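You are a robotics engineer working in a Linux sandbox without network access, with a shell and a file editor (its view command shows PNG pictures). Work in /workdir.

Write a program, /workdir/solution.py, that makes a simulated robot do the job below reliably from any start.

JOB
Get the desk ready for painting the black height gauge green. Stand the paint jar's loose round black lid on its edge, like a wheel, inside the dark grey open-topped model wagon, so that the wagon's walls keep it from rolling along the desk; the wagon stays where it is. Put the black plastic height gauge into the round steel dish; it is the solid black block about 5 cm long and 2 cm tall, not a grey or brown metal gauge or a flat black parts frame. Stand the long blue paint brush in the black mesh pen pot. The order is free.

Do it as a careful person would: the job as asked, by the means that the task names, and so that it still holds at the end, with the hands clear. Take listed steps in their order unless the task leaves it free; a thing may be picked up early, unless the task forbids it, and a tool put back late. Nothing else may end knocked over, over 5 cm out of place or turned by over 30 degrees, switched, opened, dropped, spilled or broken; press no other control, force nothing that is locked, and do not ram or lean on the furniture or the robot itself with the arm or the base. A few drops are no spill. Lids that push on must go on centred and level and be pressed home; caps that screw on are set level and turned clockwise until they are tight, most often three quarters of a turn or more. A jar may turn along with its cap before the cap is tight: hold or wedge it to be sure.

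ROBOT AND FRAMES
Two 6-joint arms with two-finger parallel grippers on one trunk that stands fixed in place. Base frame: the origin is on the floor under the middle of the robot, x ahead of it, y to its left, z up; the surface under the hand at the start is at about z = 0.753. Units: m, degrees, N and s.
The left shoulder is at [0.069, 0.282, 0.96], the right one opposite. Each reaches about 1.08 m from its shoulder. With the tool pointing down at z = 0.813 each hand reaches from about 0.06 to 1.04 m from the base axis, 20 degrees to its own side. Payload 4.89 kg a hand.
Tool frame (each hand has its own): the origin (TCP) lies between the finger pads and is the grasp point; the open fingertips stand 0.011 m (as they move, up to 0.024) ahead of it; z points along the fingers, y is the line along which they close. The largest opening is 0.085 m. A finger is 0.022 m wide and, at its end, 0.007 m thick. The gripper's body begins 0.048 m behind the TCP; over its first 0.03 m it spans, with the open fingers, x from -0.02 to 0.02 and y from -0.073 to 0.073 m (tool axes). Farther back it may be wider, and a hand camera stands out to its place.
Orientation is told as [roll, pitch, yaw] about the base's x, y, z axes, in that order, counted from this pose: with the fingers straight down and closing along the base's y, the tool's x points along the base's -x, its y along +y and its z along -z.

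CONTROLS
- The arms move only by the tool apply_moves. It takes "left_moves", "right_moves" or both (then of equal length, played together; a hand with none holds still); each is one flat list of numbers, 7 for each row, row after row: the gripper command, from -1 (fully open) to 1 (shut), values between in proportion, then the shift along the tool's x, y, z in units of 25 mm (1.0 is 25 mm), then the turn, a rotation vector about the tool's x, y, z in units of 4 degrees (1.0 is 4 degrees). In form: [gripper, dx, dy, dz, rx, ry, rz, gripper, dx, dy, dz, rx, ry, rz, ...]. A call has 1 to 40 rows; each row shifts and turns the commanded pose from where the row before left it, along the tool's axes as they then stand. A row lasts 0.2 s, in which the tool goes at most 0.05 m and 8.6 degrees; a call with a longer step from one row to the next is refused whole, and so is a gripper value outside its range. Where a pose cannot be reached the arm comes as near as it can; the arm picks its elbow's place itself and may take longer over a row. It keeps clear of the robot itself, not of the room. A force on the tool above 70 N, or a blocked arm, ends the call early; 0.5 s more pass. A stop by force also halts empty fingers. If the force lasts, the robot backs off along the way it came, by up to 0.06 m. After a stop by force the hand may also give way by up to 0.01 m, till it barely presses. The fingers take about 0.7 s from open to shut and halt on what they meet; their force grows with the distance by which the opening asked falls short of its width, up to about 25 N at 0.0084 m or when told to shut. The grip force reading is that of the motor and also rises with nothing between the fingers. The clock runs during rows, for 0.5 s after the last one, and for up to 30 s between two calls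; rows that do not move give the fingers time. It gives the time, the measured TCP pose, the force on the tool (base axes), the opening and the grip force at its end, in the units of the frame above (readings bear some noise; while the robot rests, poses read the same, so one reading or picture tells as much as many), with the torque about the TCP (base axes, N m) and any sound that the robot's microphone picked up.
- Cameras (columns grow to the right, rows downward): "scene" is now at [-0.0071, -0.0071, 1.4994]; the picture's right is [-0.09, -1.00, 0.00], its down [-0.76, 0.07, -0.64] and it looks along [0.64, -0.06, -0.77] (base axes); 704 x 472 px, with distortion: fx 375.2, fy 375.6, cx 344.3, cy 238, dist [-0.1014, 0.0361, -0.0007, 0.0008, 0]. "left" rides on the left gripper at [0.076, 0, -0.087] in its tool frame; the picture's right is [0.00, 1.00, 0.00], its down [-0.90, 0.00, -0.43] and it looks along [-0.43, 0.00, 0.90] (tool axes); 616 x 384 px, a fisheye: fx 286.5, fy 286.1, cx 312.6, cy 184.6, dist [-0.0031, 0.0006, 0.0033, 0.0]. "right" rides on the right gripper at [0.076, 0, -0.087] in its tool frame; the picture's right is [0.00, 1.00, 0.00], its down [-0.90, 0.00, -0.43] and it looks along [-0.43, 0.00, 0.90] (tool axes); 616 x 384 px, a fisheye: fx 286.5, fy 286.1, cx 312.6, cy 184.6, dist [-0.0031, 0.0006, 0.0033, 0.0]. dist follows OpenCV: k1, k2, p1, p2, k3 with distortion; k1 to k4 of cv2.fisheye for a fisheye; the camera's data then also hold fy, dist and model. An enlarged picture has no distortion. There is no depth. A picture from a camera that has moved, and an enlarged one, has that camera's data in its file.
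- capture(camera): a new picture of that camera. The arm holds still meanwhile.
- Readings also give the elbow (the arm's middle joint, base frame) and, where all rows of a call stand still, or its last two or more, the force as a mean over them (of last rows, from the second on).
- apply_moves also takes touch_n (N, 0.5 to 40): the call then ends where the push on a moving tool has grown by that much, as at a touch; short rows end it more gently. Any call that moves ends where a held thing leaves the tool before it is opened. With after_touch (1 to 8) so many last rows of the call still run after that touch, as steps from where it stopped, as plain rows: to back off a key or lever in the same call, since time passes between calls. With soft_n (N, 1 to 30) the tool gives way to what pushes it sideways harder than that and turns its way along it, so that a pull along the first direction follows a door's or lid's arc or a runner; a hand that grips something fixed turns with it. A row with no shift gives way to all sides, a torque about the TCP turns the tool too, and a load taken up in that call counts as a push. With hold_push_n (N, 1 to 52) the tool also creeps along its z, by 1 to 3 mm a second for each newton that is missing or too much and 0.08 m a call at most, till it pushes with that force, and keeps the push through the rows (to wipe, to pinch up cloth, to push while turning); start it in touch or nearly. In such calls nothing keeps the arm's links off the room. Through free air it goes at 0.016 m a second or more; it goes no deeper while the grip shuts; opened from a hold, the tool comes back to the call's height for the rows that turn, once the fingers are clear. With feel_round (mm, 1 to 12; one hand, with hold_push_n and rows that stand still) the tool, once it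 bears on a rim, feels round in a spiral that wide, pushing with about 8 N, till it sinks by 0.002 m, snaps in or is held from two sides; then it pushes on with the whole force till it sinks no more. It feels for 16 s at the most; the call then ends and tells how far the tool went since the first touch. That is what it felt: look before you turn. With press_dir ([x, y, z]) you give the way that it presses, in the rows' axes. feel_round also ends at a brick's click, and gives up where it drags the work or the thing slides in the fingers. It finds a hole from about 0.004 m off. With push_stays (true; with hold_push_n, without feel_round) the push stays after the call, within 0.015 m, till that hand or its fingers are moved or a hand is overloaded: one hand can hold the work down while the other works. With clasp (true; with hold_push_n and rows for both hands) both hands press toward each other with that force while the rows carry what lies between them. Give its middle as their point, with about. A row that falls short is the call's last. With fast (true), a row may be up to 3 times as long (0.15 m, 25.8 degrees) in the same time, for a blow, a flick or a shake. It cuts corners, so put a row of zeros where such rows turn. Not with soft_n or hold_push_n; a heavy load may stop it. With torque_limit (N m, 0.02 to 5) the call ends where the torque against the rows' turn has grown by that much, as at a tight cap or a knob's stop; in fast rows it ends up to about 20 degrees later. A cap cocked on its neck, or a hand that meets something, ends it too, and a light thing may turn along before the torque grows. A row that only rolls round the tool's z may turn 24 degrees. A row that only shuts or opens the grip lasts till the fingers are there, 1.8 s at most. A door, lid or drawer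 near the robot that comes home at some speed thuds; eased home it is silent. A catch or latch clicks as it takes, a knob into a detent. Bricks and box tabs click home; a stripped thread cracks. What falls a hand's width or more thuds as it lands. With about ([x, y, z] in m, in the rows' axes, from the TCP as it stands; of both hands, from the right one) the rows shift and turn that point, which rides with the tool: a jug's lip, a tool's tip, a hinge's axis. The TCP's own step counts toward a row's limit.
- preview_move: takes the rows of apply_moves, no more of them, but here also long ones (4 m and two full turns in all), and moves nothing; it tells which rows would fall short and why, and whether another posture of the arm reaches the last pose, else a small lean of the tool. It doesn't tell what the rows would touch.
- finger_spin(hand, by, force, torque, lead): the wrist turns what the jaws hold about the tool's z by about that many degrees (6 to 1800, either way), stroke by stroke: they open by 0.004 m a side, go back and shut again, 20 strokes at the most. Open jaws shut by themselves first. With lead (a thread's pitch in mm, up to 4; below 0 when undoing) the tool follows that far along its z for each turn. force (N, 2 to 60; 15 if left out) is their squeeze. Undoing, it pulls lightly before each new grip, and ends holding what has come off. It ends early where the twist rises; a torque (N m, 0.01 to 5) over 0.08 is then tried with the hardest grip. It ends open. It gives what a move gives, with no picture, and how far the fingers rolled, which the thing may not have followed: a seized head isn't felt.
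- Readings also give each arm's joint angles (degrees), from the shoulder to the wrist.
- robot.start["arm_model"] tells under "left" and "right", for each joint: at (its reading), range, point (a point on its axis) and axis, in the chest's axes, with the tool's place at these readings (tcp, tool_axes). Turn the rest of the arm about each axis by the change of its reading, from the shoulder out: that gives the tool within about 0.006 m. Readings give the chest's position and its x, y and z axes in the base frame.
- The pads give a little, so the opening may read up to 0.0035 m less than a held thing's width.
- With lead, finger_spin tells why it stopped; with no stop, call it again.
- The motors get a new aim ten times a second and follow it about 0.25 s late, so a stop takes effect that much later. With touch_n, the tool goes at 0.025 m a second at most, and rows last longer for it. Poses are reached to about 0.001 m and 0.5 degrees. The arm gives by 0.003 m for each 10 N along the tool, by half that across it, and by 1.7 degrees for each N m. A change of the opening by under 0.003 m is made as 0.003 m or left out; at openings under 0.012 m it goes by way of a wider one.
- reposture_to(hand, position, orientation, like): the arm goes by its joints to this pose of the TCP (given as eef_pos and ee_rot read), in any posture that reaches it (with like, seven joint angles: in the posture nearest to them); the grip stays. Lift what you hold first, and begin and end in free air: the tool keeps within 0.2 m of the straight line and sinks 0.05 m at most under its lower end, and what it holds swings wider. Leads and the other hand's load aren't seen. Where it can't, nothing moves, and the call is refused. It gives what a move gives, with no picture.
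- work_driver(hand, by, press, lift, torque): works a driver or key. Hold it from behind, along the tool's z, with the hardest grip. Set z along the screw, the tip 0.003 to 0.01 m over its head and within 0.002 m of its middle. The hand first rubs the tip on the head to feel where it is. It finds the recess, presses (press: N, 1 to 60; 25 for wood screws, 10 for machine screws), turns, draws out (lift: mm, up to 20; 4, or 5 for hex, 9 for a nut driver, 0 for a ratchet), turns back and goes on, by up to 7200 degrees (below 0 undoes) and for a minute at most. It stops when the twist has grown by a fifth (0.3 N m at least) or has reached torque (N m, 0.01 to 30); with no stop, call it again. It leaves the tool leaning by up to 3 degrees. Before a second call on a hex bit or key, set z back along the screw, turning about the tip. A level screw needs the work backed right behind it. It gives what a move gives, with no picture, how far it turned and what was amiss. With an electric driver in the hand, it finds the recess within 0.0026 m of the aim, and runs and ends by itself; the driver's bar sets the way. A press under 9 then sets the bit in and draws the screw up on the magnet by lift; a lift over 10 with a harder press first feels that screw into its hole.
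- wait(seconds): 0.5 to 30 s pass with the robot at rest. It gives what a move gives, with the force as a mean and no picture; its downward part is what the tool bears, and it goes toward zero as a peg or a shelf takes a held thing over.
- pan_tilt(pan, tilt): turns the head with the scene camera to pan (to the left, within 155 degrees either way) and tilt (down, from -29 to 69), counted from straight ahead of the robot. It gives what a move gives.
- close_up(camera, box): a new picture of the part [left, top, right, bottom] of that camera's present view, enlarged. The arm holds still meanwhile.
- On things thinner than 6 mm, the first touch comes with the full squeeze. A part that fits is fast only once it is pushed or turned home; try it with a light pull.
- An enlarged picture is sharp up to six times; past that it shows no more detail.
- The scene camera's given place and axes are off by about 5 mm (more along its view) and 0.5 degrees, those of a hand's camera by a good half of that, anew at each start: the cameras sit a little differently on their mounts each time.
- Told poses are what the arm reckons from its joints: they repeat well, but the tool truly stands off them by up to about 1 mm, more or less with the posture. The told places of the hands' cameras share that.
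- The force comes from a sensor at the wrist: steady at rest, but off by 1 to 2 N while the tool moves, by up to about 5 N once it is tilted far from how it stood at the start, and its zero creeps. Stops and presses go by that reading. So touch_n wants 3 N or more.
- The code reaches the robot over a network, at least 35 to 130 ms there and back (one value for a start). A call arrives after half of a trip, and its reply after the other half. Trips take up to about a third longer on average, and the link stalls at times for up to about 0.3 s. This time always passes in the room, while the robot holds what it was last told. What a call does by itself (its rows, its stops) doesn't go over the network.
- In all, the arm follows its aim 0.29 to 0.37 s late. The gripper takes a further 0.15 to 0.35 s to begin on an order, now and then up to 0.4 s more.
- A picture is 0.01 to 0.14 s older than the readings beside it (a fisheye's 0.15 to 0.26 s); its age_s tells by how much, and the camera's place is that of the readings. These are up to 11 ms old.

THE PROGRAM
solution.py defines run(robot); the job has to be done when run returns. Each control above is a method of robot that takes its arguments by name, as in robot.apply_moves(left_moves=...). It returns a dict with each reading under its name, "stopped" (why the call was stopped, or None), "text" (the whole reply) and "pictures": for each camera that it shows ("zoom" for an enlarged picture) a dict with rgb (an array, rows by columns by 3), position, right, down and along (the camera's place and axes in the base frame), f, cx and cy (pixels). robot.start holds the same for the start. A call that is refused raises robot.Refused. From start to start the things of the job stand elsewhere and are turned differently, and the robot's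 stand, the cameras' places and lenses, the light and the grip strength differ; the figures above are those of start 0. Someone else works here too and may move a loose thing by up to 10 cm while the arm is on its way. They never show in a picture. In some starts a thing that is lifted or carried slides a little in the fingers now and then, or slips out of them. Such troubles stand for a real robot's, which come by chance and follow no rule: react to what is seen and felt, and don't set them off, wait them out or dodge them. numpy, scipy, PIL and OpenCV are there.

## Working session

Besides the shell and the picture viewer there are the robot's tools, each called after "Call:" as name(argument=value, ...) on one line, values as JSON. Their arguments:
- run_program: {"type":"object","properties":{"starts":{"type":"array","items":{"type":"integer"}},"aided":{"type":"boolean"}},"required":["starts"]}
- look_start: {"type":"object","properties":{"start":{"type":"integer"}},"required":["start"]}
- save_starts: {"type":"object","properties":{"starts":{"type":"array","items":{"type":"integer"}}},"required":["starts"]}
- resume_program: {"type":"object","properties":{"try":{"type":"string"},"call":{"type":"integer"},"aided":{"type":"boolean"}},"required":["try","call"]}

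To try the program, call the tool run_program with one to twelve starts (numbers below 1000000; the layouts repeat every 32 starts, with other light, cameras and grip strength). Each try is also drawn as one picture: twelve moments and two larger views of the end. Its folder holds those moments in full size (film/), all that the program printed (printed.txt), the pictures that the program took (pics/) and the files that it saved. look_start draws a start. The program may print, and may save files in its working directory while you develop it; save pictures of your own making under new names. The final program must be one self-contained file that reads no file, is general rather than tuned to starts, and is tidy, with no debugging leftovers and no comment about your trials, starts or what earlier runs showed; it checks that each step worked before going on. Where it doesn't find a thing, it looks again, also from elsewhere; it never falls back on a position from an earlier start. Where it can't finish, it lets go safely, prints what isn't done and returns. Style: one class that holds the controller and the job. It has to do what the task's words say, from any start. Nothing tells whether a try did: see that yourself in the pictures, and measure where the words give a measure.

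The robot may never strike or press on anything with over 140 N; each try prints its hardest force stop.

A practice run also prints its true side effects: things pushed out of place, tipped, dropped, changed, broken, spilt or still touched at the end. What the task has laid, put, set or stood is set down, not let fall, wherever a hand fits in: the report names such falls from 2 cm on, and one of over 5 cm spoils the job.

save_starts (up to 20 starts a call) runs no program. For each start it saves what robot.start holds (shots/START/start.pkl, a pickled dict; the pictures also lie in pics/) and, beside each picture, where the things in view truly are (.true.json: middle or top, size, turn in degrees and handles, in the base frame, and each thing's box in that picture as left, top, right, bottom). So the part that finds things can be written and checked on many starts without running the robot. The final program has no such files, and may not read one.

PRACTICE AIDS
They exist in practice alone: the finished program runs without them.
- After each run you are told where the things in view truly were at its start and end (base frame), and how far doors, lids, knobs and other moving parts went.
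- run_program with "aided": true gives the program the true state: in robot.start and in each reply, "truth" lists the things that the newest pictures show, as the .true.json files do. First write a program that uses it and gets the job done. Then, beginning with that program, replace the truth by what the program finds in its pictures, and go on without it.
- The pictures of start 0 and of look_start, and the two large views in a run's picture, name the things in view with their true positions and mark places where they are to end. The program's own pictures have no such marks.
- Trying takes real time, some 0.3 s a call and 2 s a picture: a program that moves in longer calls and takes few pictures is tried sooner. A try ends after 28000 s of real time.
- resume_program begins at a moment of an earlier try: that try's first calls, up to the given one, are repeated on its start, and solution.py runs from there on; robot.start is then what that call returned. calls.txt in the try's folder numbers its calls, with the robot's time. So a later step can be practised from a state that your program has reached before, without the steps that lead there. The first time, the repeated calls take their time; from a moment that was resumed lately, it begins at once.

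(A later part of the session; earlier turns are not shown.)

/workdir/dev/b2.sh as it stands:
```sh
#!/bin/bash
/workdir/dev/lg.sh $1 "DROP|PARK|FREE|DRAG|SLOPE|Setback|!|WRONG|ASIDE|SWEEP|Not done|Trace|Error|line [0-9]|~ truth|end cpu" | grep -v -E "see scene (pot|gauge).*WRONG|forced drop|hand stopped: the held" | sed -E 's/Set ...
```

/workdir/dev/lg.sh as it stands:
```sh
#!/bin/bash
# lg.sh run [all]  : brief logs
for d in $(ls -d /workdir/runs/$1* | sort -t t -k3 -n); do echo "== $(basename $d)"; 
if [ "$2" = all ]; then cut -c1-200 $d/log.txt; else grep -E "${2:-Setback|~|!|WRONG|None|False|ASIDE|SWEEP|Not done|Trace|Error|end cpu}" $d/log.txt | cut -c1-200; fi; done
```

Call:
run_program(starts=[20,18,50,82,53,54,55,56,57,58], aided=true)

```text
start 20: the program ran to its end; ended at 281 s after 216 calls; force stops 0; side effects: none; picture: runs/026_start20/film.png
truly, at the start (base frame, m): green paint lid middle [0.382, 0.0, 0.755], turned -90.0 degrees; open wagon floor top [0.556, -0.001, 0.765], turned 55.0 degrees; black height gauge middle [0.786, 0.192, 0.763], turned 85.0 degrees; dish top [0.46, -0.488, 0.764], turned 0.0 degrees; art brush middle [0.437, 0.185, 0.755], turned 163.0 degrees; pen pot middle [0.503, 0.353, 0.799], turned -51.0 degrees; tweezers middle [0.703, 0.234, 0.757], turned -58.0 degrees; tweezers leg middle [0.705, 0.239, 0.757], turned to -0.0 degrees (shut 0.0, open 5.0); green paint jar middle [0.403, -0.24, 0.77], turned 139.0 degrees; open wagon middle [0.556, -0.001, 0.767], turned 55.0 degrees; zip bag middle [0.813, -0.102, 0.754], its own corners [[0.786, -0.079, 0.753], [0.794, -0.131, 0.754], [0.839, -0.124, 0.754], [0.832, -0.073, 0.753]], 100% lying open; leaflet bag middle [0.832, -0.119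, 0.753], its own corners [[0.792, -0.077, 0.753], [0.787, -0.155, 0.753], [0.871, -0.16, 0.753], [0.876, -0.083, 0.753]], 100% lying open; studded height gauge middle [0.766, -0.016, 0.759], turned -82.0 degrees; model shunter middle [0.71, -0.535, 0.794], turned -90.0 degrees; sprue offcut middle [0.45, -0.476, 0.765], turned 20.0 degrees; steel parts dish middle [0.46, -0.488, 0.771], turned 0.0 degrees
truly, at the end (base frame, m): green paint lid middle [0.557, -0.001, 0.781], turned -126.0 degrees; open wagon floor top [0.556, -0.001, 0.765], turned 55.0 degrees; black height gauge middle [0.481, -0.472, 0.774], turned 120.0 degrees; dish top [0.46, -0.488, 0.764], turned 0.0 degrees; art brush middle [0.508, 0.323, 0.847], turned -78.0 degrees; pen pot middle [0.503, 0.353, 0.799], turned -51.0 degrees; sprue offcut middle [0.45, -0.476, 0.765], turned 20.0 degrees; steel parts dish middle [0.46, -0.488, 0.771], turned 0.0 degrees; sprue offcut middle [0.468, -0.5, 0.765], turned 35.0 degrees
truly, parts that move: tweezers leg turns from 0 (shut) to 5 (open) degrees: -0 at the start, -0 to -0 on the way, -0 at the end; number pad one key slides from 0 (shut) to 3 (open) mm: -0 at the start, -0 to -0 on the way, -0 at the end; number pad zero key slides from 0 (shut) to 3 (open) mm: -0 at the start, -0 to -0 on the way, -0 at the end; number pad four key slides from 0 (shut) to 3 (open) mm: -0 at the start, -0 to -0 on the way, -0 at the end; speed knob turns from 0 (shut) to 270 (open) degrees: 0 at the start, 0 to 0 on the way, 0 at the end; direction slider slides from 0 (shut) to 18 (open) mm: 18 at the start, 18 to 18 on the way, 18 at the end; throttle power key slides from 0 (shut) to 2 (open) mm: -0 at the start, -0 to -0 on the way, -0 at the end; ink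 pad lid turns from 0 (shut) to 178 (open) degrees: 178 at the start, 178 to 178 on the way, 178 at the end

start 18: the program ran to its end; ended at 225 s after 158 calls; force stops 0; side effects: none; picture: runs/026_start18/film.png
truly, at the start (base frame, m): green paint lid middle [0.382, 0.0, 0.755], turned -90.0 degrees; open wagon floor top [0.575, 0.069, 0.765], turned -79.0 degrees; black height gauge middle [0.769, -0.202, 0.763], turned 86.0 degrees; dish top [0.515, -0.278, 0.764], turned -88.0 degrees; art brush middle [0.444, 0.104, 0.755], turned 171.0 degrees; pen pot middle [0.475, 0.361, 0.799], turned -141.0 degrees; tweezers middle [0.703, 0.234, 0.757], turned -58.0 degrees; tweezers leg middle [0.705, 0.239, 0.757], turned to -0.0 degrees (shut 0.0, open 5.0); sprue offcut middle [0.527, -0.268, 0.765], turned -68.0 degrees; steel parts dish middle [0.515, -0.278, 0.771], turned -88.0 degrees; sprue offcut middle [0.503, -0.287, 0.765], turned -53.0 degrees; open wagon middle [0.575, 0.069, 0.767], turned -79.0 degrees; cross screwdriver middle [0.82, 0.41, 0.765], turned -4.0 degrees; green paint jar middle [0.575, -0.118, 0.77], turned 63.0 degrees; pencil middle [0.86, 0.375, 0.754], turned 1.0 degrees; blister pack middle [0.843, 0.119, 0.756], turned -96.0 degrees
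truly, at the end (base frame, m): green paint lid middle [0.577, 0.066, 0.781], turned -79.0 degrees; open wagon floor top [0.575, 0.069, 0.765], turned -79.0 degrees; black height gauge middle [0.496, -0.25, 0.774], turned 45.0 degrees; dish top [0.515, -0.278, 0.764], turned -88.0 degrees; art brush middle [0.48, 0.332, 0.846], turned -81.0 degrees; pen pot middle [0.475, 0.361, 0.799], turned -141.0 degrees
truly, parts that move: tweezers leg turns from 0 (shut) to 5 (open) degrees: -0 at the start, -0 to -0 on the way, -0 at the end; keyboard forward arrow key slides from 0 (shut) to 4 (open) mm: -0 at the start, -0 to -0 on the way, -0 at the end; speed knob turns from 0 (shut) to 270 (open) degrees: 0 at the start, 0 to 0 on the way, 0 at the end; keyboard down arrow key slides from 0 (shut) to 4 (open) mm: -0 at the start, -0 to -0 on the way, -0 at the end; keyboard fn key slides from 0 (shut) to 4 (open) mm: -0 at the start, -0 to -0 on the way, -0 at the end; keyboard menu key slides from 0 (shut) to 4 (open) mm: -0 at the start, -0 to -0 on the way, -0 at the end; keyboard second alt key slides from 0 (shut) to 4 (open) mm: -0 at the start, -0 to -0 on the way, -0 at the end; keyboard second ctrl key slides from 0 (shut) to 4 (open) mm: -0 at the start, -0 to -0 on the way, -0 at the end

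start 50: the program ran to its end; ended at 310 s after 240 calls; force stops 0; side effects: none; picture: runs/026_start50/film.png
truly, at the start (base frame, m): green paint lid middle [0.382, 0.0, 0.755], turned -90.0 degrees; open wagon floor top [0.575, 0.069, 0.765], turned -79.0 degrees; black height gauge middle [0.769, -0.202, 0.763], turned 86.0 degrees; dish top [0.515, -0.278, 0.764], turned -88.0 degrees; art brush middle [0.444, 0.104, 0.755], turned 171.0 degrees; pen pot middle [0.475, 0.361, 0.799], turned -141.0 degrees; tweezers middle [0.703, 0.234, 0.757], turned -58.0 degrees; tweezers leg middle [0.705, 0.239, 0.757], turned to -0.0 degrees (shut 0.0, open 5.0); cross screwdriver middle [0.82, 0.41, 0.765], turned -4.0 degrees; desk lamp head middle [0.966, 0.179, 1.17], turned to -0.0 degrees (shut -25.0, open 50.0); pencil middle [0.86, 0.375, 0.754], turned 1.0 degrees; small screwdriver middle [0.74, 0.555, 0.754], turned 28.0 degrees; green paint jar middle [0.575, -0.118, 0.77], turned 63.0 degrees; sprue offcut middle [0.527, -0.268, 0.765], turned -68.0 degrees; steel parts dish middle [0.515, -0.278, 0.771], turned -88.0 degrees; blister pack middle [0.843, 0.119, 0.756], turned -96.0 degrees
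truly, at the end (base frame, m): green paint lid middle [0.576, 0.067, 0.781], turned -78.0 degrees; open wagon floor top [0.575, 0.069, 0.765], turned -79.0 degrees; black height gauge middle [0.493, -0.258, 0.774], turned 45.0 degrees; dish top [0.515, -0.278, 0.764], turned -88.0 degrees; art brush middle [0.479, 0.331, 0.847], turned -75.0 degrees; pen pot middle [0.475, 0.361, 0.799], turned -141.0 degrees
truly, parts that move: tweezers leg turns from 0 (shut) to 5 (open) degrees: -0 at the start, -0 to -0 on the way, -0 at the end; desk lamp head turns from -25 (shut) to 50 (open) degrees: -0 at the start, -0 to -0 on the way, -0 at the end; open wagon axle turns from 0 (shut) to 360 (open) degrees: -5 at the start, -5 to -4.9 on the way, -4.9 at the end; open wagon axle turns from 0 (shut) to 360 (open) degrees: -5 at the start, -5 to -4.9 on the way, -4.9 at the end; keyboard fn key slides from 0 (shut) to 4 (open) mm: -0 at the start, -0 to -0 on the way, -0 at the end; keyboard menu key slides from 0 (shut) to 4 (open) mm: -0 at the start, -0 to -0 on the way, -0 at the end; keyboard second alt key slides from 0 (shut) to 4 (open) mm: -0 at the start, -0 to -0 on the way, -0 at the end; keyboard second ctrl key slides from 0 (shut) to 4 (open) mm: -0 at the start, -0 to -0 on the way, -0 at the end

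start 82: the program ran to its end; ended at 204 s after 155 calls; force stops 0; side effects: none; picture: runs/026_start82/film.png
truly, at the start (base frame, m): green paint lid middle [0.382, 0.0, 0.755], turned -90.0 degrees; open wagon floor top [0.575, 0.069, 0.765], turned -79.0 degrees; black height gauge middle [0.769, -0.202, 0.763], turned 86.0 degrees; dish top [0.515, -0.278, 0.764], turned -88.0 degrees; art brush middle [0.444, 0.104, 0.755], turned 171.0 degrees; pen pot middle [0.475, 0.361, 0.799], turned -141.0 degrees; green paint jar middle [0.575, -0.118, 0.77], turned 63.0 degrees; steel parts dish middle [0.515, -0.278, 0.771], turned -88.0 degrees; open wagon middle [0.575, 0.069, 0.767], turned -79.0 degrees; tweezers middle [0.703, 0.234, 0.757], turned -58.0 degrees; tweezers leg middle [0.705, 0.239, 0.757], turned to -0.0 degrees (shut 0.0, open 5.0); studded height gauge middle [0.766, -0.016, 0.759], turned -82.0 degrees; desk lamp head middle [0.966, 0.179, 1.17], turned to -0.0 degrees (shut -25.0, open 50.0); scratched height gauge middle [0.745, 0.019, 0.759], turned 180.0 degrees
truly, at the end (base frame, m): green paint lid middle [0.576, 0.072, 0.781], turned -75.0 degrees; open wagon floor top [0.575, 0.069, 0.765], turned -79.0 degrees; black height gauge middle [0.498, -0.249, 0.774], turned 46.0 degrees; dish top [0.515, -0.278, 0.764], turned -88.0 degrees; art brush middle [0.479, 0.331, 0.847], turned -78.0 degrees; pen pot middle [0.475, 0.361, 0.799], turned -141.0 degrees
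truly, parts that move: tweezers leg turns from 0 (shut) to 5 (open) degrees: -0 at the start, -0 to -0 on the way, -0 at the end; desk lamp head turns from -25 (shut) to 50 (open) degrees: -0 at the start, -0 to -0 on the way, -0 at the end; keyboard fn key slides from 0 (shut) to 4 (open) mm: -0 at the start, -0 to -0 on the way, -0 at the end; keyboard menu key slides from 0 (shut) to 4 (open) mm: -0 at the start, -0 to -0 on the way, -0 at the end; keyboard second alt key slides from 0 (shut) to 4 (open) mm: -0 at the start, -0 to -0 on the way, -0 at the end; keyboard second ctrl key slides from 0 (shut) to 4 (open) mm: -0 at the start, -0 to -0 on the way, -0 at the end; keyboard back arrow key slides from 0 (shut) to 4 (open) mm: -0 at the start, -0 to -0 on the way, -0 at the end; keyboard slash key slides from 0 (shut) to 4 (open) mm: -0 at the start, -0 to -0 on the way, -0 at the end

start 53: the program ran to its end; ended at 216 s after 153 calls; force stops 0; side effects: none; picture: runs/026_start53/film.png
truly, at the start (base frame, m): green paint lid middle [0.382, 0.0, 0.755], turned -90.0 degrees; open wagon floor top [0.547, -0.023, 0.765], turned 62.0 degrees; black height gauge middle [0.739, -0.132, 0.763], turned -82.0 degrees; dish top [0.532, -0.279, 0.764], turned -7.0 degrees; art brush middle [0.439, 0.069, 0.755], turned 15.0 degrees; pen pot middle [0.492, 0.288, 0.799], turned -80.0 degrees; steel parts dish middle [0.532, -0.279, 0.771], turned -7.0 degrees; tweezers middle [0.703, 0.234, 0.757], turned -58.0 degrees; tweezers leg middle [0.705, 0.239, 0.757], turned to -0.0 degrees (shut 0.0, open 5.0); open wagon middle [0.547, -0.023, 0.767], turned 62.0 degrees; model shunter middle [0.71, -0.535, 0.794], turned -90.0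 degrees; green paint jar middle [0.456, -0.127, 0.77], turned -102.0 degrees; scratched height gauge middle [0.745, 0.019, 0.759], turned 180.0 degrees; keyboard forward arrow key middle [0.915, -0.287, 0.773], slid to -0.0 (shut 0.0, open 0.004); speed knob middle [0.821, -0.562, 0.818], turned to 0.0 degrees (shut 0.0, open 270.0); zip bag middle [0.813, -0.102, 0.754], its own corners [[0.786, -0.079, 0.753], [0.794, -0.131, 0.754], [0.839, -0.124, 0.754], [0.832, -0.073, 0.753]], 100% lying open
truly, at the end (base frame, m): green paint lid middle [0.547, -0.024, 0.781], turned -123.0 degrees; open wagon floor top [0.547, -0.023, 0.765], turned 62.0 degrees; black height gauge middle [0.507, -0.295, 0.774], turned -60.0 degrees; dish top [0.532, -0.279, 0.764], turned -7.0 degrees; art brush middle [0.498, 0.258, 0.847], turned -85.0 degrees; pen pot middle [0.492, 0.288, 0.799], turned -80.0 degrees
truly, parts that move: tweezers leg turns from 0 (shut) to 5 (open) degrees: -0 at the start, -0 to -0 on the way, -0 at the end; keyboard forward arrow key slides from 0 (shut) to 4 (open) mm: -0 at the start, -0 to -0 on the way, -0 at the end; speed knob turns from 0 (shut) to 270 (open) degrees: 0 at the start, 0 to 0 on the way, 0 at the end; keyboard down arrow key slides from 0 (shut) to 4 (open) mm: -0 at the start, -0 to -0 on the way, -0 at the end; keyboard fn key slides from 0 (shut) to 4 (open) mm: -0 at the start, -0 to -0 on the way, -0 at the end; keyboard menu key slides from 0 (shut) to 4 (open) mm: -0 at the start, -0 to -0 on the way, -0 at the end; keyboard second alt key slides from 0 (shut) to 4 (open) mm: -0 at the start, -0 to -0 on the way, -0 at the end; keyboard second ctrl key slides from 0 (shut) to 4 (open) mm: -0 at the start, -0 to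 -0 on the way, -0 at the end

start 54: the program ran to its end; ended at 235 s after 171 calls; force stops 0; side effects: none; picture: runs/026_start54/film.png
truly, at the start (base frame, m): green paint lid middle [0.382, 0.05, 0.755], turned -90.0 degrees; open wagon floor top [0.622, 0.073, 0.765], turned -92.0 degrees; black height gauge middle [0.709, -0.185, 0.763], turned -127.0 degrees; dish top [0.556, -0.318, 0.764], turned 62.0 degrees; art brush middle [0.44, 0.218, 0.755], turned -20.0 degrees; pen pot middle [0.447, 0.446, 0.799], turned 53.0 degrees; steel parts dish middle [0.556, -0.318, 0.771], turned 62.0 degrees; open wagon middle [0.622, 0.073, 0.767], turned -92.0 degrees; tweezers middle [0.703, 0.284, 0.757], turned -58.0 degrees; tweezers leg middle [0.705, 0.289, 0.757], turned to -0.0 degrees (shut 0.0, open 5.0); green paint jar middle [0.491, 0.009, 0.77], turned 29.0 degrees; model shunter middle [0.71, -0.485, 0.794], turned -90.0 degrees; zip bag middle [0.813, -0.052, 0.754], its own corners [[0.786, -0.029, 0.753], [0.794, -0.081, 0.754], [0.839, -0.074, 0.754], [0.832, -0.023, 0.753]], 100% lying open; leaflet bag middle [0.832, -0.069, 0.753], its own corners [[0.792, -0.027, 0.753], [0.787, -0.105, 0.753], [0.871, -0.11, 0.753], [0.876, -0.033, 0.753]], 100% lying open; scratched height gauge middle [0.745, 0.069, 0.759], turned 180.0 degrees; keyboard forward arrow key middle [0.915, -0.237, 0.773], slid to -0.0 (shut 0.0, open 0.004)
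truly, at the end (base frame, m): green paint lid middle [0.622, 0.073, 0.781], turned 88.0 degrees; open wagon floor top [0.622, 0.073, 0.765], turned -92.0 degrees; black height gauge middle [0.566, -0.35, 0.774], turned -165.0 degrees; dish top [0.556, -0.318, 0.764], turned 62.0 degrees; art brush middle [0.459, 0.419, 0.847], turned -68.0 degrees; pen pot middle [0.447, 0.446, 0.799], turned 53.0 degrees
truly, parts that move: tweezers leg turns from 0 (shut) to 5 (open) degrees: -0 at the start, -0 to -0 on the way, -0 at the end; keyboard forward arrow key slides from 0 (shut) to 4 (open) mm: -0 at the start, -0 to -0 on the way, -0 at the end; open wagon axle turns from 0 (shut) to 360 (open) degrees: -0 at the start, -0 to -0 on the way, -0 at the end; open wagon axle turns from 0 (shut) to 360 (open) degrees: 0.9 at the start, 0.9 to 0.9 on the way, 0.9 at the end; open wagon axle turns from 0 (shut) to 360 (open) degrees: 0.9 at the start, 0.9 to 0.9 on the way, 0.9 at the end; keyboard second ctrl key slides from 0 (shut) to 4 (open) mm: -0 at the start, -0 to -0 on the way, -0 at the end; keyboard back arrow key slides from 0 (shut) to 4 (open) mm: -0 at the start, -0 to -0 on the way, -0 at the end; keyboard menu key slides from 0 (shut) to 4 (open) mm: -0 at the start, -0 to -0 on the way, -0 at the end

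start 55: the program ran to its end; ended at 209 s after 154 calls; force stops 0; side effects: none; picture: runs/026_start55/film.png
truly, at the start (base frame, m): green paint lid middle [0.382, 0.05, 0.755], turned -90.0 degrees; open wagon floor top [0.463, 0.086, 0.765], turned 51.0 degrees; black height gauge middle [0.682, 0.001, 0.763], turned 97.0 degrees; dish top [0.563, -0.305, 0.764], turned 56.0 degrees; art brush middle [0.539, 0.473, 0.755], turned -56.0 degrees; pen pot middle [0.492, 0.235, 0.799], turned -7.0 degrees; green paint jar middle [0.532, -0.018, 0.77], turned -128.0 degrees; steel parts dish middle [0.563, -0.305, 0.771], turned 56.0 degrees; open wagon middle [0.463, 0.086, 0.767], turned 51.0 degrees; studded height gauge middle [0.766, 0.034, 0.759], turned -82.0 degrees; scratched height gauge middle [0.745, 0.069, 0.759], turned 180.0 degrees; zip bag middle [0.813, -0.052, 0.754], its own corners [[0.786, -0.029, 0.753], [0.794, -0.081, 0.754], [0.839, -0.074, 0.754], [0.832, -0.023, 0.753]], 100% lying open; leaflet bag middle [0.832, -0.069, 0.753], its own corners [[0.792, -0.027, 0.753], [0.787, -0.105, 0.753], [0.871, -0.11, 0.753], [0.876, -0.033, 0.753]], 100% lying open; grey height gauge middle [0.786, 0.076, 0.76], turned -53.0 degrees
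truly, at the end (base frame, m): green paint lid middle [0.462, 0.083, 0.781], turned 52.0 degrees; open wagon floor top [0.463, 0.086, 0.765], turned 51.0 degrees; black height gauge middle [0.562, -0.278, 0.774], turned 180.0 degrees; dish top [0.563, -0.305, 0.764], turned 56.0 degrees; art brush middle [0.488, 0.205, 0.847], turned -91.0 degrees; pen pot middle [0.492, 0.235, 0.799], turned -7.0 degrees
truly, parts that move: tweezers leg turns from 0 (shut) to 5 (open) degrees: -0 at the start, -0 to -0 on the way, -0 at the end; keyboard forward arrow key slides from 0 (shut) to 4 (open) mm: -0 at the start, -0 to -0 on the way, -0 at the end; speed knob turns from 0 (shut) to 270 (open) degrees: 0 at the start, 0 to 0 on the way, 0 at the end; keyboard down arrow key slides from 0 (shut) to 4 (open) mm: -0 at the start, -0 to -0 on the way, -0 at the end; keyboard back arrow key slides from 0 (shut) to 4 (open) mm: -0 at the start, -0 to -0 on the way, -0 at the end; keyboard second ctrl key slides from 0 (shut) to 4 (open) mm: -0 at the start, -0 to -0 on the way, -0 at the end; model shunter axle turns from 0 (shut) to 360 (open) degrees: 0 at the start, 0 to 0 on the way, 0 at the end; model shunter axle turns from 0 (shut) to 360 (open) degrees: 0 at the start, 0 to 0 on the way, 0 at the end

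start 56: the program ran to its end; ended at 228 s after 163 calls; force stops 0; side effects: none; picture: runs/026_start56/film.png
truly, at the start (base frame, m): green paint lid middle [0.382, 0.0, 0.755], turned -90.0 degrees; open wagon floor top [0.442, -0.108, 0.765], turned -120.0 degrees; black height gauge middle [0.743, -0.152, 0.763], turned -57.0 degrees; dish top [0.51, -0.42, 0.764], turned -99.0 degrees; art brush middle [0.439, 0.146, 0.755], turned 6.0 degrees; pen pot middle [0.592, 0.534, 0.799], turned 78.0 degrees; green paint jar middle [0.446, -0.278, 0.77], turned 84.0 degrees; open wagon middle [0.442, -0.108, 0.767], turned -120.0 degrees; tweezers middle [0.703, 0.234, 0.757], turned -58.0 degrees; tweezers leg middle [0.705, 0.239, 0.757], turned to -0.0 degrees (shut 0.0, open 5.0); desk lamp head middle [0.966, 0.179, 1.17], turned to -0.0 degrees (shut -25.0, open 50.0); steel parts dish middle [0.51, -0.42, 0.771], turned -99.0 degrees
truly, at the end (base frame, m): green paint lid middle [0.445, -0.107, 0.781], turned -121.0 degrees; open wagon floor top [0.442, -0.108, 0.765], turned -120.0 degrees; black height gauge middle [0.494, -0.391, 0.774], turned 30.0 degrees; dish top [0.51, -0.42, 0.764], turned -99.0 degrees; art brush middle [0.602, 0.506, 0.847], turned -71.0 degrees; pen pot middle [0.592, 0.534, 0.799], turned 78.0 degrees; steel parts dish middle [0.51, -0.42, 0.771], turned -99.0 degrees
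truly, parts that move: tweezers leg turns from 0 (shut) to 5 (open) degrees: -0 at the start, -0 to -0 on the way, -0 at the end; desk lamp head turns from -25 (shut) to 50 (open) degrees: -0 at the start, -0 to -0 on the way, -0 at the end; keyboard menu key slides from 0 (shut) to 4 (open) mm: -0 at the start, -0 to -0 on the way, -0 at the end; keyboard fn key slides from 0 (shut) to 4 (open) mm: -0 at the start, -0 to -0 on the way, -0 at the end; keyboard second ctrl key slides from 0 (shut) to 4 (open) mm: -0 at the start, -0 to -0 on the way, -0 at the end; keyboard second alt key slides from 0 (shut) to 4 (open) mm: -0 at the start, -0 to -0 on the way, -0 at the end; keyboard back arrow key slides from 0 (shut) to 4 (open) mm: -0 at the start, -0 to -0 on the way, -0 at the end; keyboard down arrow key slides from 0 (shut) to 4 (open) mm: -0 at the start, -0 to -0 on the way, -0 at the end

start 57: the program ran to its end; ended at 245 s after 185 calls; force stops 0; side effects: none; picture: runs/026_start57/film.png
truly, at the start (base frame, m): green paint lid middle [0.332, 0.0, 0.755], turned -90.0 degrees; open wagon floor top [0.543, 0.183, 0.765], turned -49.0 degrees; black height gauge middle [0.624, -0.118, 0.763], turned -171.0 degrees; dish top [0.385, -0.503, 0.764], turned -86.0 degrees; art brush middle [0.384, 0.166, 0.755], turned 27.0 degrees; pen pot middle [0.503, 0.324, 0.799], turned 162.0 degrees; open wagon middle [0.543, 0.183, 0.767], turned -49.0 degrees; tweezers middle [0.653, 0.234, 0.757], turned -58.0 degrees; tweezers leg middle [0.655, 0.239, 0.757], turned to -0.0 degrees (shut 0.0, open 5.0); green paint jar middle [0.498, -0.147, 0.77], turned -105.0 degrees
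truly, at the end (base frame, m): green paint lid middle [0.544, 0.182, 0.781], turned -49.0 degrees; open wagon floor top [0.543, 0.183, 0.765], turned -49.0 degrees; black height gauge middle [0.412, -0.517, 0.774], turned -121.0 degrees; dish top [0.385, -0.503, 0.764], turned -86.0 degrees; art brush middle [0.51, 0.295, 0.847], turned -77.0 degrees; pen pot middle [0.503, 0.324, 0.799], turned 162.0 degrees
truly, parts that move: tweezers leg turns from 0 (shut) to 5 (open) degrees: -0 at the start, -0 to -0 on the way, -0 at the end; direction slider slides from 0 (shut) to 18 (open) mm: 18 at the start, 18 to 18 on the way, 18 at the end; speed knob turns from 0 (shut) to 270 (open) degrees: 0 at the start, 0 to 0 on the way, 0 at the end; throttle power key slides from 0 (shut) to 2 (open) mm: -0 at the start, -0 to -0 on the way, -0 at the end; keyboard second ctrl key slides from 0 (shut) to 4 (open) mm: -0 at the start, -0 to -0 on the way, -0 at the end; keyboard menu key slides from 0 (shut) to 4 (open) mm: -0 at the start, -0 to -0 on the way, -0 at the end; keyboard back arrow key slides from 0 (shut) to 4 (open) mm: -0 at the start, -0 to -0 on the way, -0 at the end; keyboard fn key slides from 0 (shut) to 4 (open) mm: -0 at the start, -0 to -0 on the way, -0 at the end

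start 58: the program ran to its end; ended at 209 s after 159 calls; force stops 0; side effects: none; picture: runs/026_start58/film.png
truly, at the start (base frame, m): green paint lid middle [0.432, -0.05, 0.755], turned -90.0 degrees; open wagon floor top [0.612, 0.167, 0.765], turned 169.0 degrees; black height gauge middle [0.826, -0.245, 0.763], turned -46.0 degrees; dish top [0.519, -0.25, 0.764], turned 134.0 degrees; art brush middle [0.436, 0.35, 0.755], turned 80.0 degrees; pen pot middle [0.47, 0.131, 0.799], turned -11.0 degrees; sprue offcut middle [0.522, -0.236, 0.765], turned 169.0 degrees; steel parts dish middle [0.519, -0.25, 0.771], turned 134.0 degrees; open wagon middle [0.612, 0.167, 0.767], turned 169.0 degrees; green paint jar middle [0.534, -0.089, 0.77], turned -85.0 degrees; tweezers middle [0.753, 0.184, 0.757], turned -58.0 degrees; tweezers leg middle [0.755, 0.189, 0.757], turned to -0.0 degrees (shut 0.0, open 5.0)
truly, at the end (base frame, m): green paint lid middle [0.614, 0.168, 0.781], turned -9.0 degrees; open wagon floor top [0.612, 0.167, 0.765], turned 169.0 degrees; black height gauge middle [0.494, -0.244, 0.774], turned -105.0 degrees; dish top [0.519, -0.25, 0.764], turned 134.0 degrees; art brush middle [0.464, 0.102, 0.846], turned -101.0 degrees; pen pot middle [0.47, 0.131, 0.799], turned -11.0 degrees
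truly, parts that move: tweezers leg turns from 0 (shut) to 5 (open) degrees: -0 at the start, -0 to -0 on the way, -0 at the end; keyboard second ctrl key slides from 0 (shut) to 4 (open) mm: -0 at the start, -0 to -0 on the way, -0 at the end; keyboard back arrow key slides from 0 (shut) to 4 (open) mm: -0 at the start, -0 to -0 on the way, -0 at the end; keyboard menu key slides from 0 (shut) to 4 (open) mm: -0 at the start, -0 to -0 on the way, -0 at the end; keyboard down arrow key slides from 0 (shut) to 4 (open) mm: -0 at the start, -0 to -0 on the way, -0 at the end; keyboard fn key slides from 0 (shut) to 4 (open) mm: -0 at the start, -0 to -0 on the way, -0 at the end; keyboard forward arrow key slides from 0 (shut) to 4 (open) mm: -0 at the start, -0 to -0 on the way, -0 at the end; keyboard second shift key slides from 0 (shut) to 4 (open) mm: -0 at the start, -0 to -0 on the way, -0 at the end
```

```bash
cd /workdir; ls; dev/b2.sh 026 | head -150; wc -l src/*.py
```

```text
__pycache__
build.sh
dev
pics
runs
shots
solution.py
src
src_007
src_012
src_013
src_016
src_020
src_023
start0
view
== 026_start18
[158] end cpu 21 [([0.577, 0.066, 0.781], 90), ([0.496, -0.25, 0.774], 0), ([0.48, 0.332, 0.846], 53)]
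== 026_start20
   ~ truth 99 pick>line_up>travel black height gauge [0.786, 0.192, 0.763] -> [0.736, 0.277, 0.763] 96.0 0
the gauge is not where the head saw it.
   ~ truth 128 pick>take>grip black height gauge [0.735, 0.278, 0.763] -> [0.736, 0.279, 0.767] 96.0 32
[129] ASIDE left
[216] end cpu 37 [([0.557, -0.001, 0.781], 90), ([0.481, -0.472, 0.774], 0), ([0.508, 0.323, 0.847], 54)]
== 026_start50
   ~ truth 98 pick>line_up>travel black height gauge [0.769, -0.202, 0.763] -> [0.67, -0.213, 0.763] 90.0 0
the gauge is not where the head saw it.
   ! stopped 180 _run_code>stow_brush>travel the held thing left the tool [[0.5102, 0.1584, 0.8295]] t 224.2
the left hand stopped: the held thing left the tool; the commanded pose is now the measured one.
[200] SLOPE 0 [0.495 0.142 4.519] [0.495, 0.144, 0.755] -101.0
[240] end cpu 38 [([0.576, 0.067, 0.781], 90), ([0.493, -0.258, 0.774], 0), ([0.479, 0.331, 0.847], 55)]
== 026_start53
[153] end cpu 21 [([0.547, -0.024, 0.781], 93), ([0.507, -0.295, 0.774], 0), ([0.498, 0.258, 0.847], 54)]
== 026_start54
[171] end cpu 27 [([0.622, 0.073, 0.781], 90), ([0.566, -0.35, 0.774], 0), ([0.459, 0.419, 0.847], 54)]
== 026_start55
[154] end cpu 22 [([0.462, 0.083, 0.781], 90), ([0.562, -0.278, 0.774], 0), ([0.488, 0.205, 0.847], 54)]
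== 026_start56
   ~ truth 106 pick>take>grip black height gauge [0.743, -0.152, 0.763] -> [0.742, -0.151, 0.768] -56.0 32
[163] end cpu 25 [([0.445, -0.107, 0.781], 90), ([0.494, -0.391, 0.774], 0), ([0.602, 0.506, 0.847], 53)]
== 026_start57
   ~ truth 93 pick>line_up>travel black height gauge [0.624, -0.118, 0.763] -> [0.662, -0.21, 0.763] -175.0 0
the gauge is not where the head saw it.
[185] end cpu 29 [([0.544, 0.182, 0.781], 90), ([0.412, -0.517, 0.774], 0), ([0.51, 0.295, 0.847], 54)]
== 026_start58
[44] see scene brush 0.68 (0.429 0.318 258) err -7.5 -31.6 +178 WRONG
[159] end cpu 23 [([0.614, 0.168, 0.781], 90), ([0.494, -0.244, 0.774], 0), ([0.464, 0.102, 0.846], 53)]
== 026_start82
[155] end cpu 20 [([0.576, 0.072, 0.781], 93), ([0.498, -0.249, 0.774], 0), ([0.479, 0.331, 0.847], 53)]
  181 src/a_head.py
  325 src/b_motion.py
   79 src/c_calib.py
  234 src/d_find.py
  255 src/e_look.py
  430 src/f_job.py
 1504 total
```

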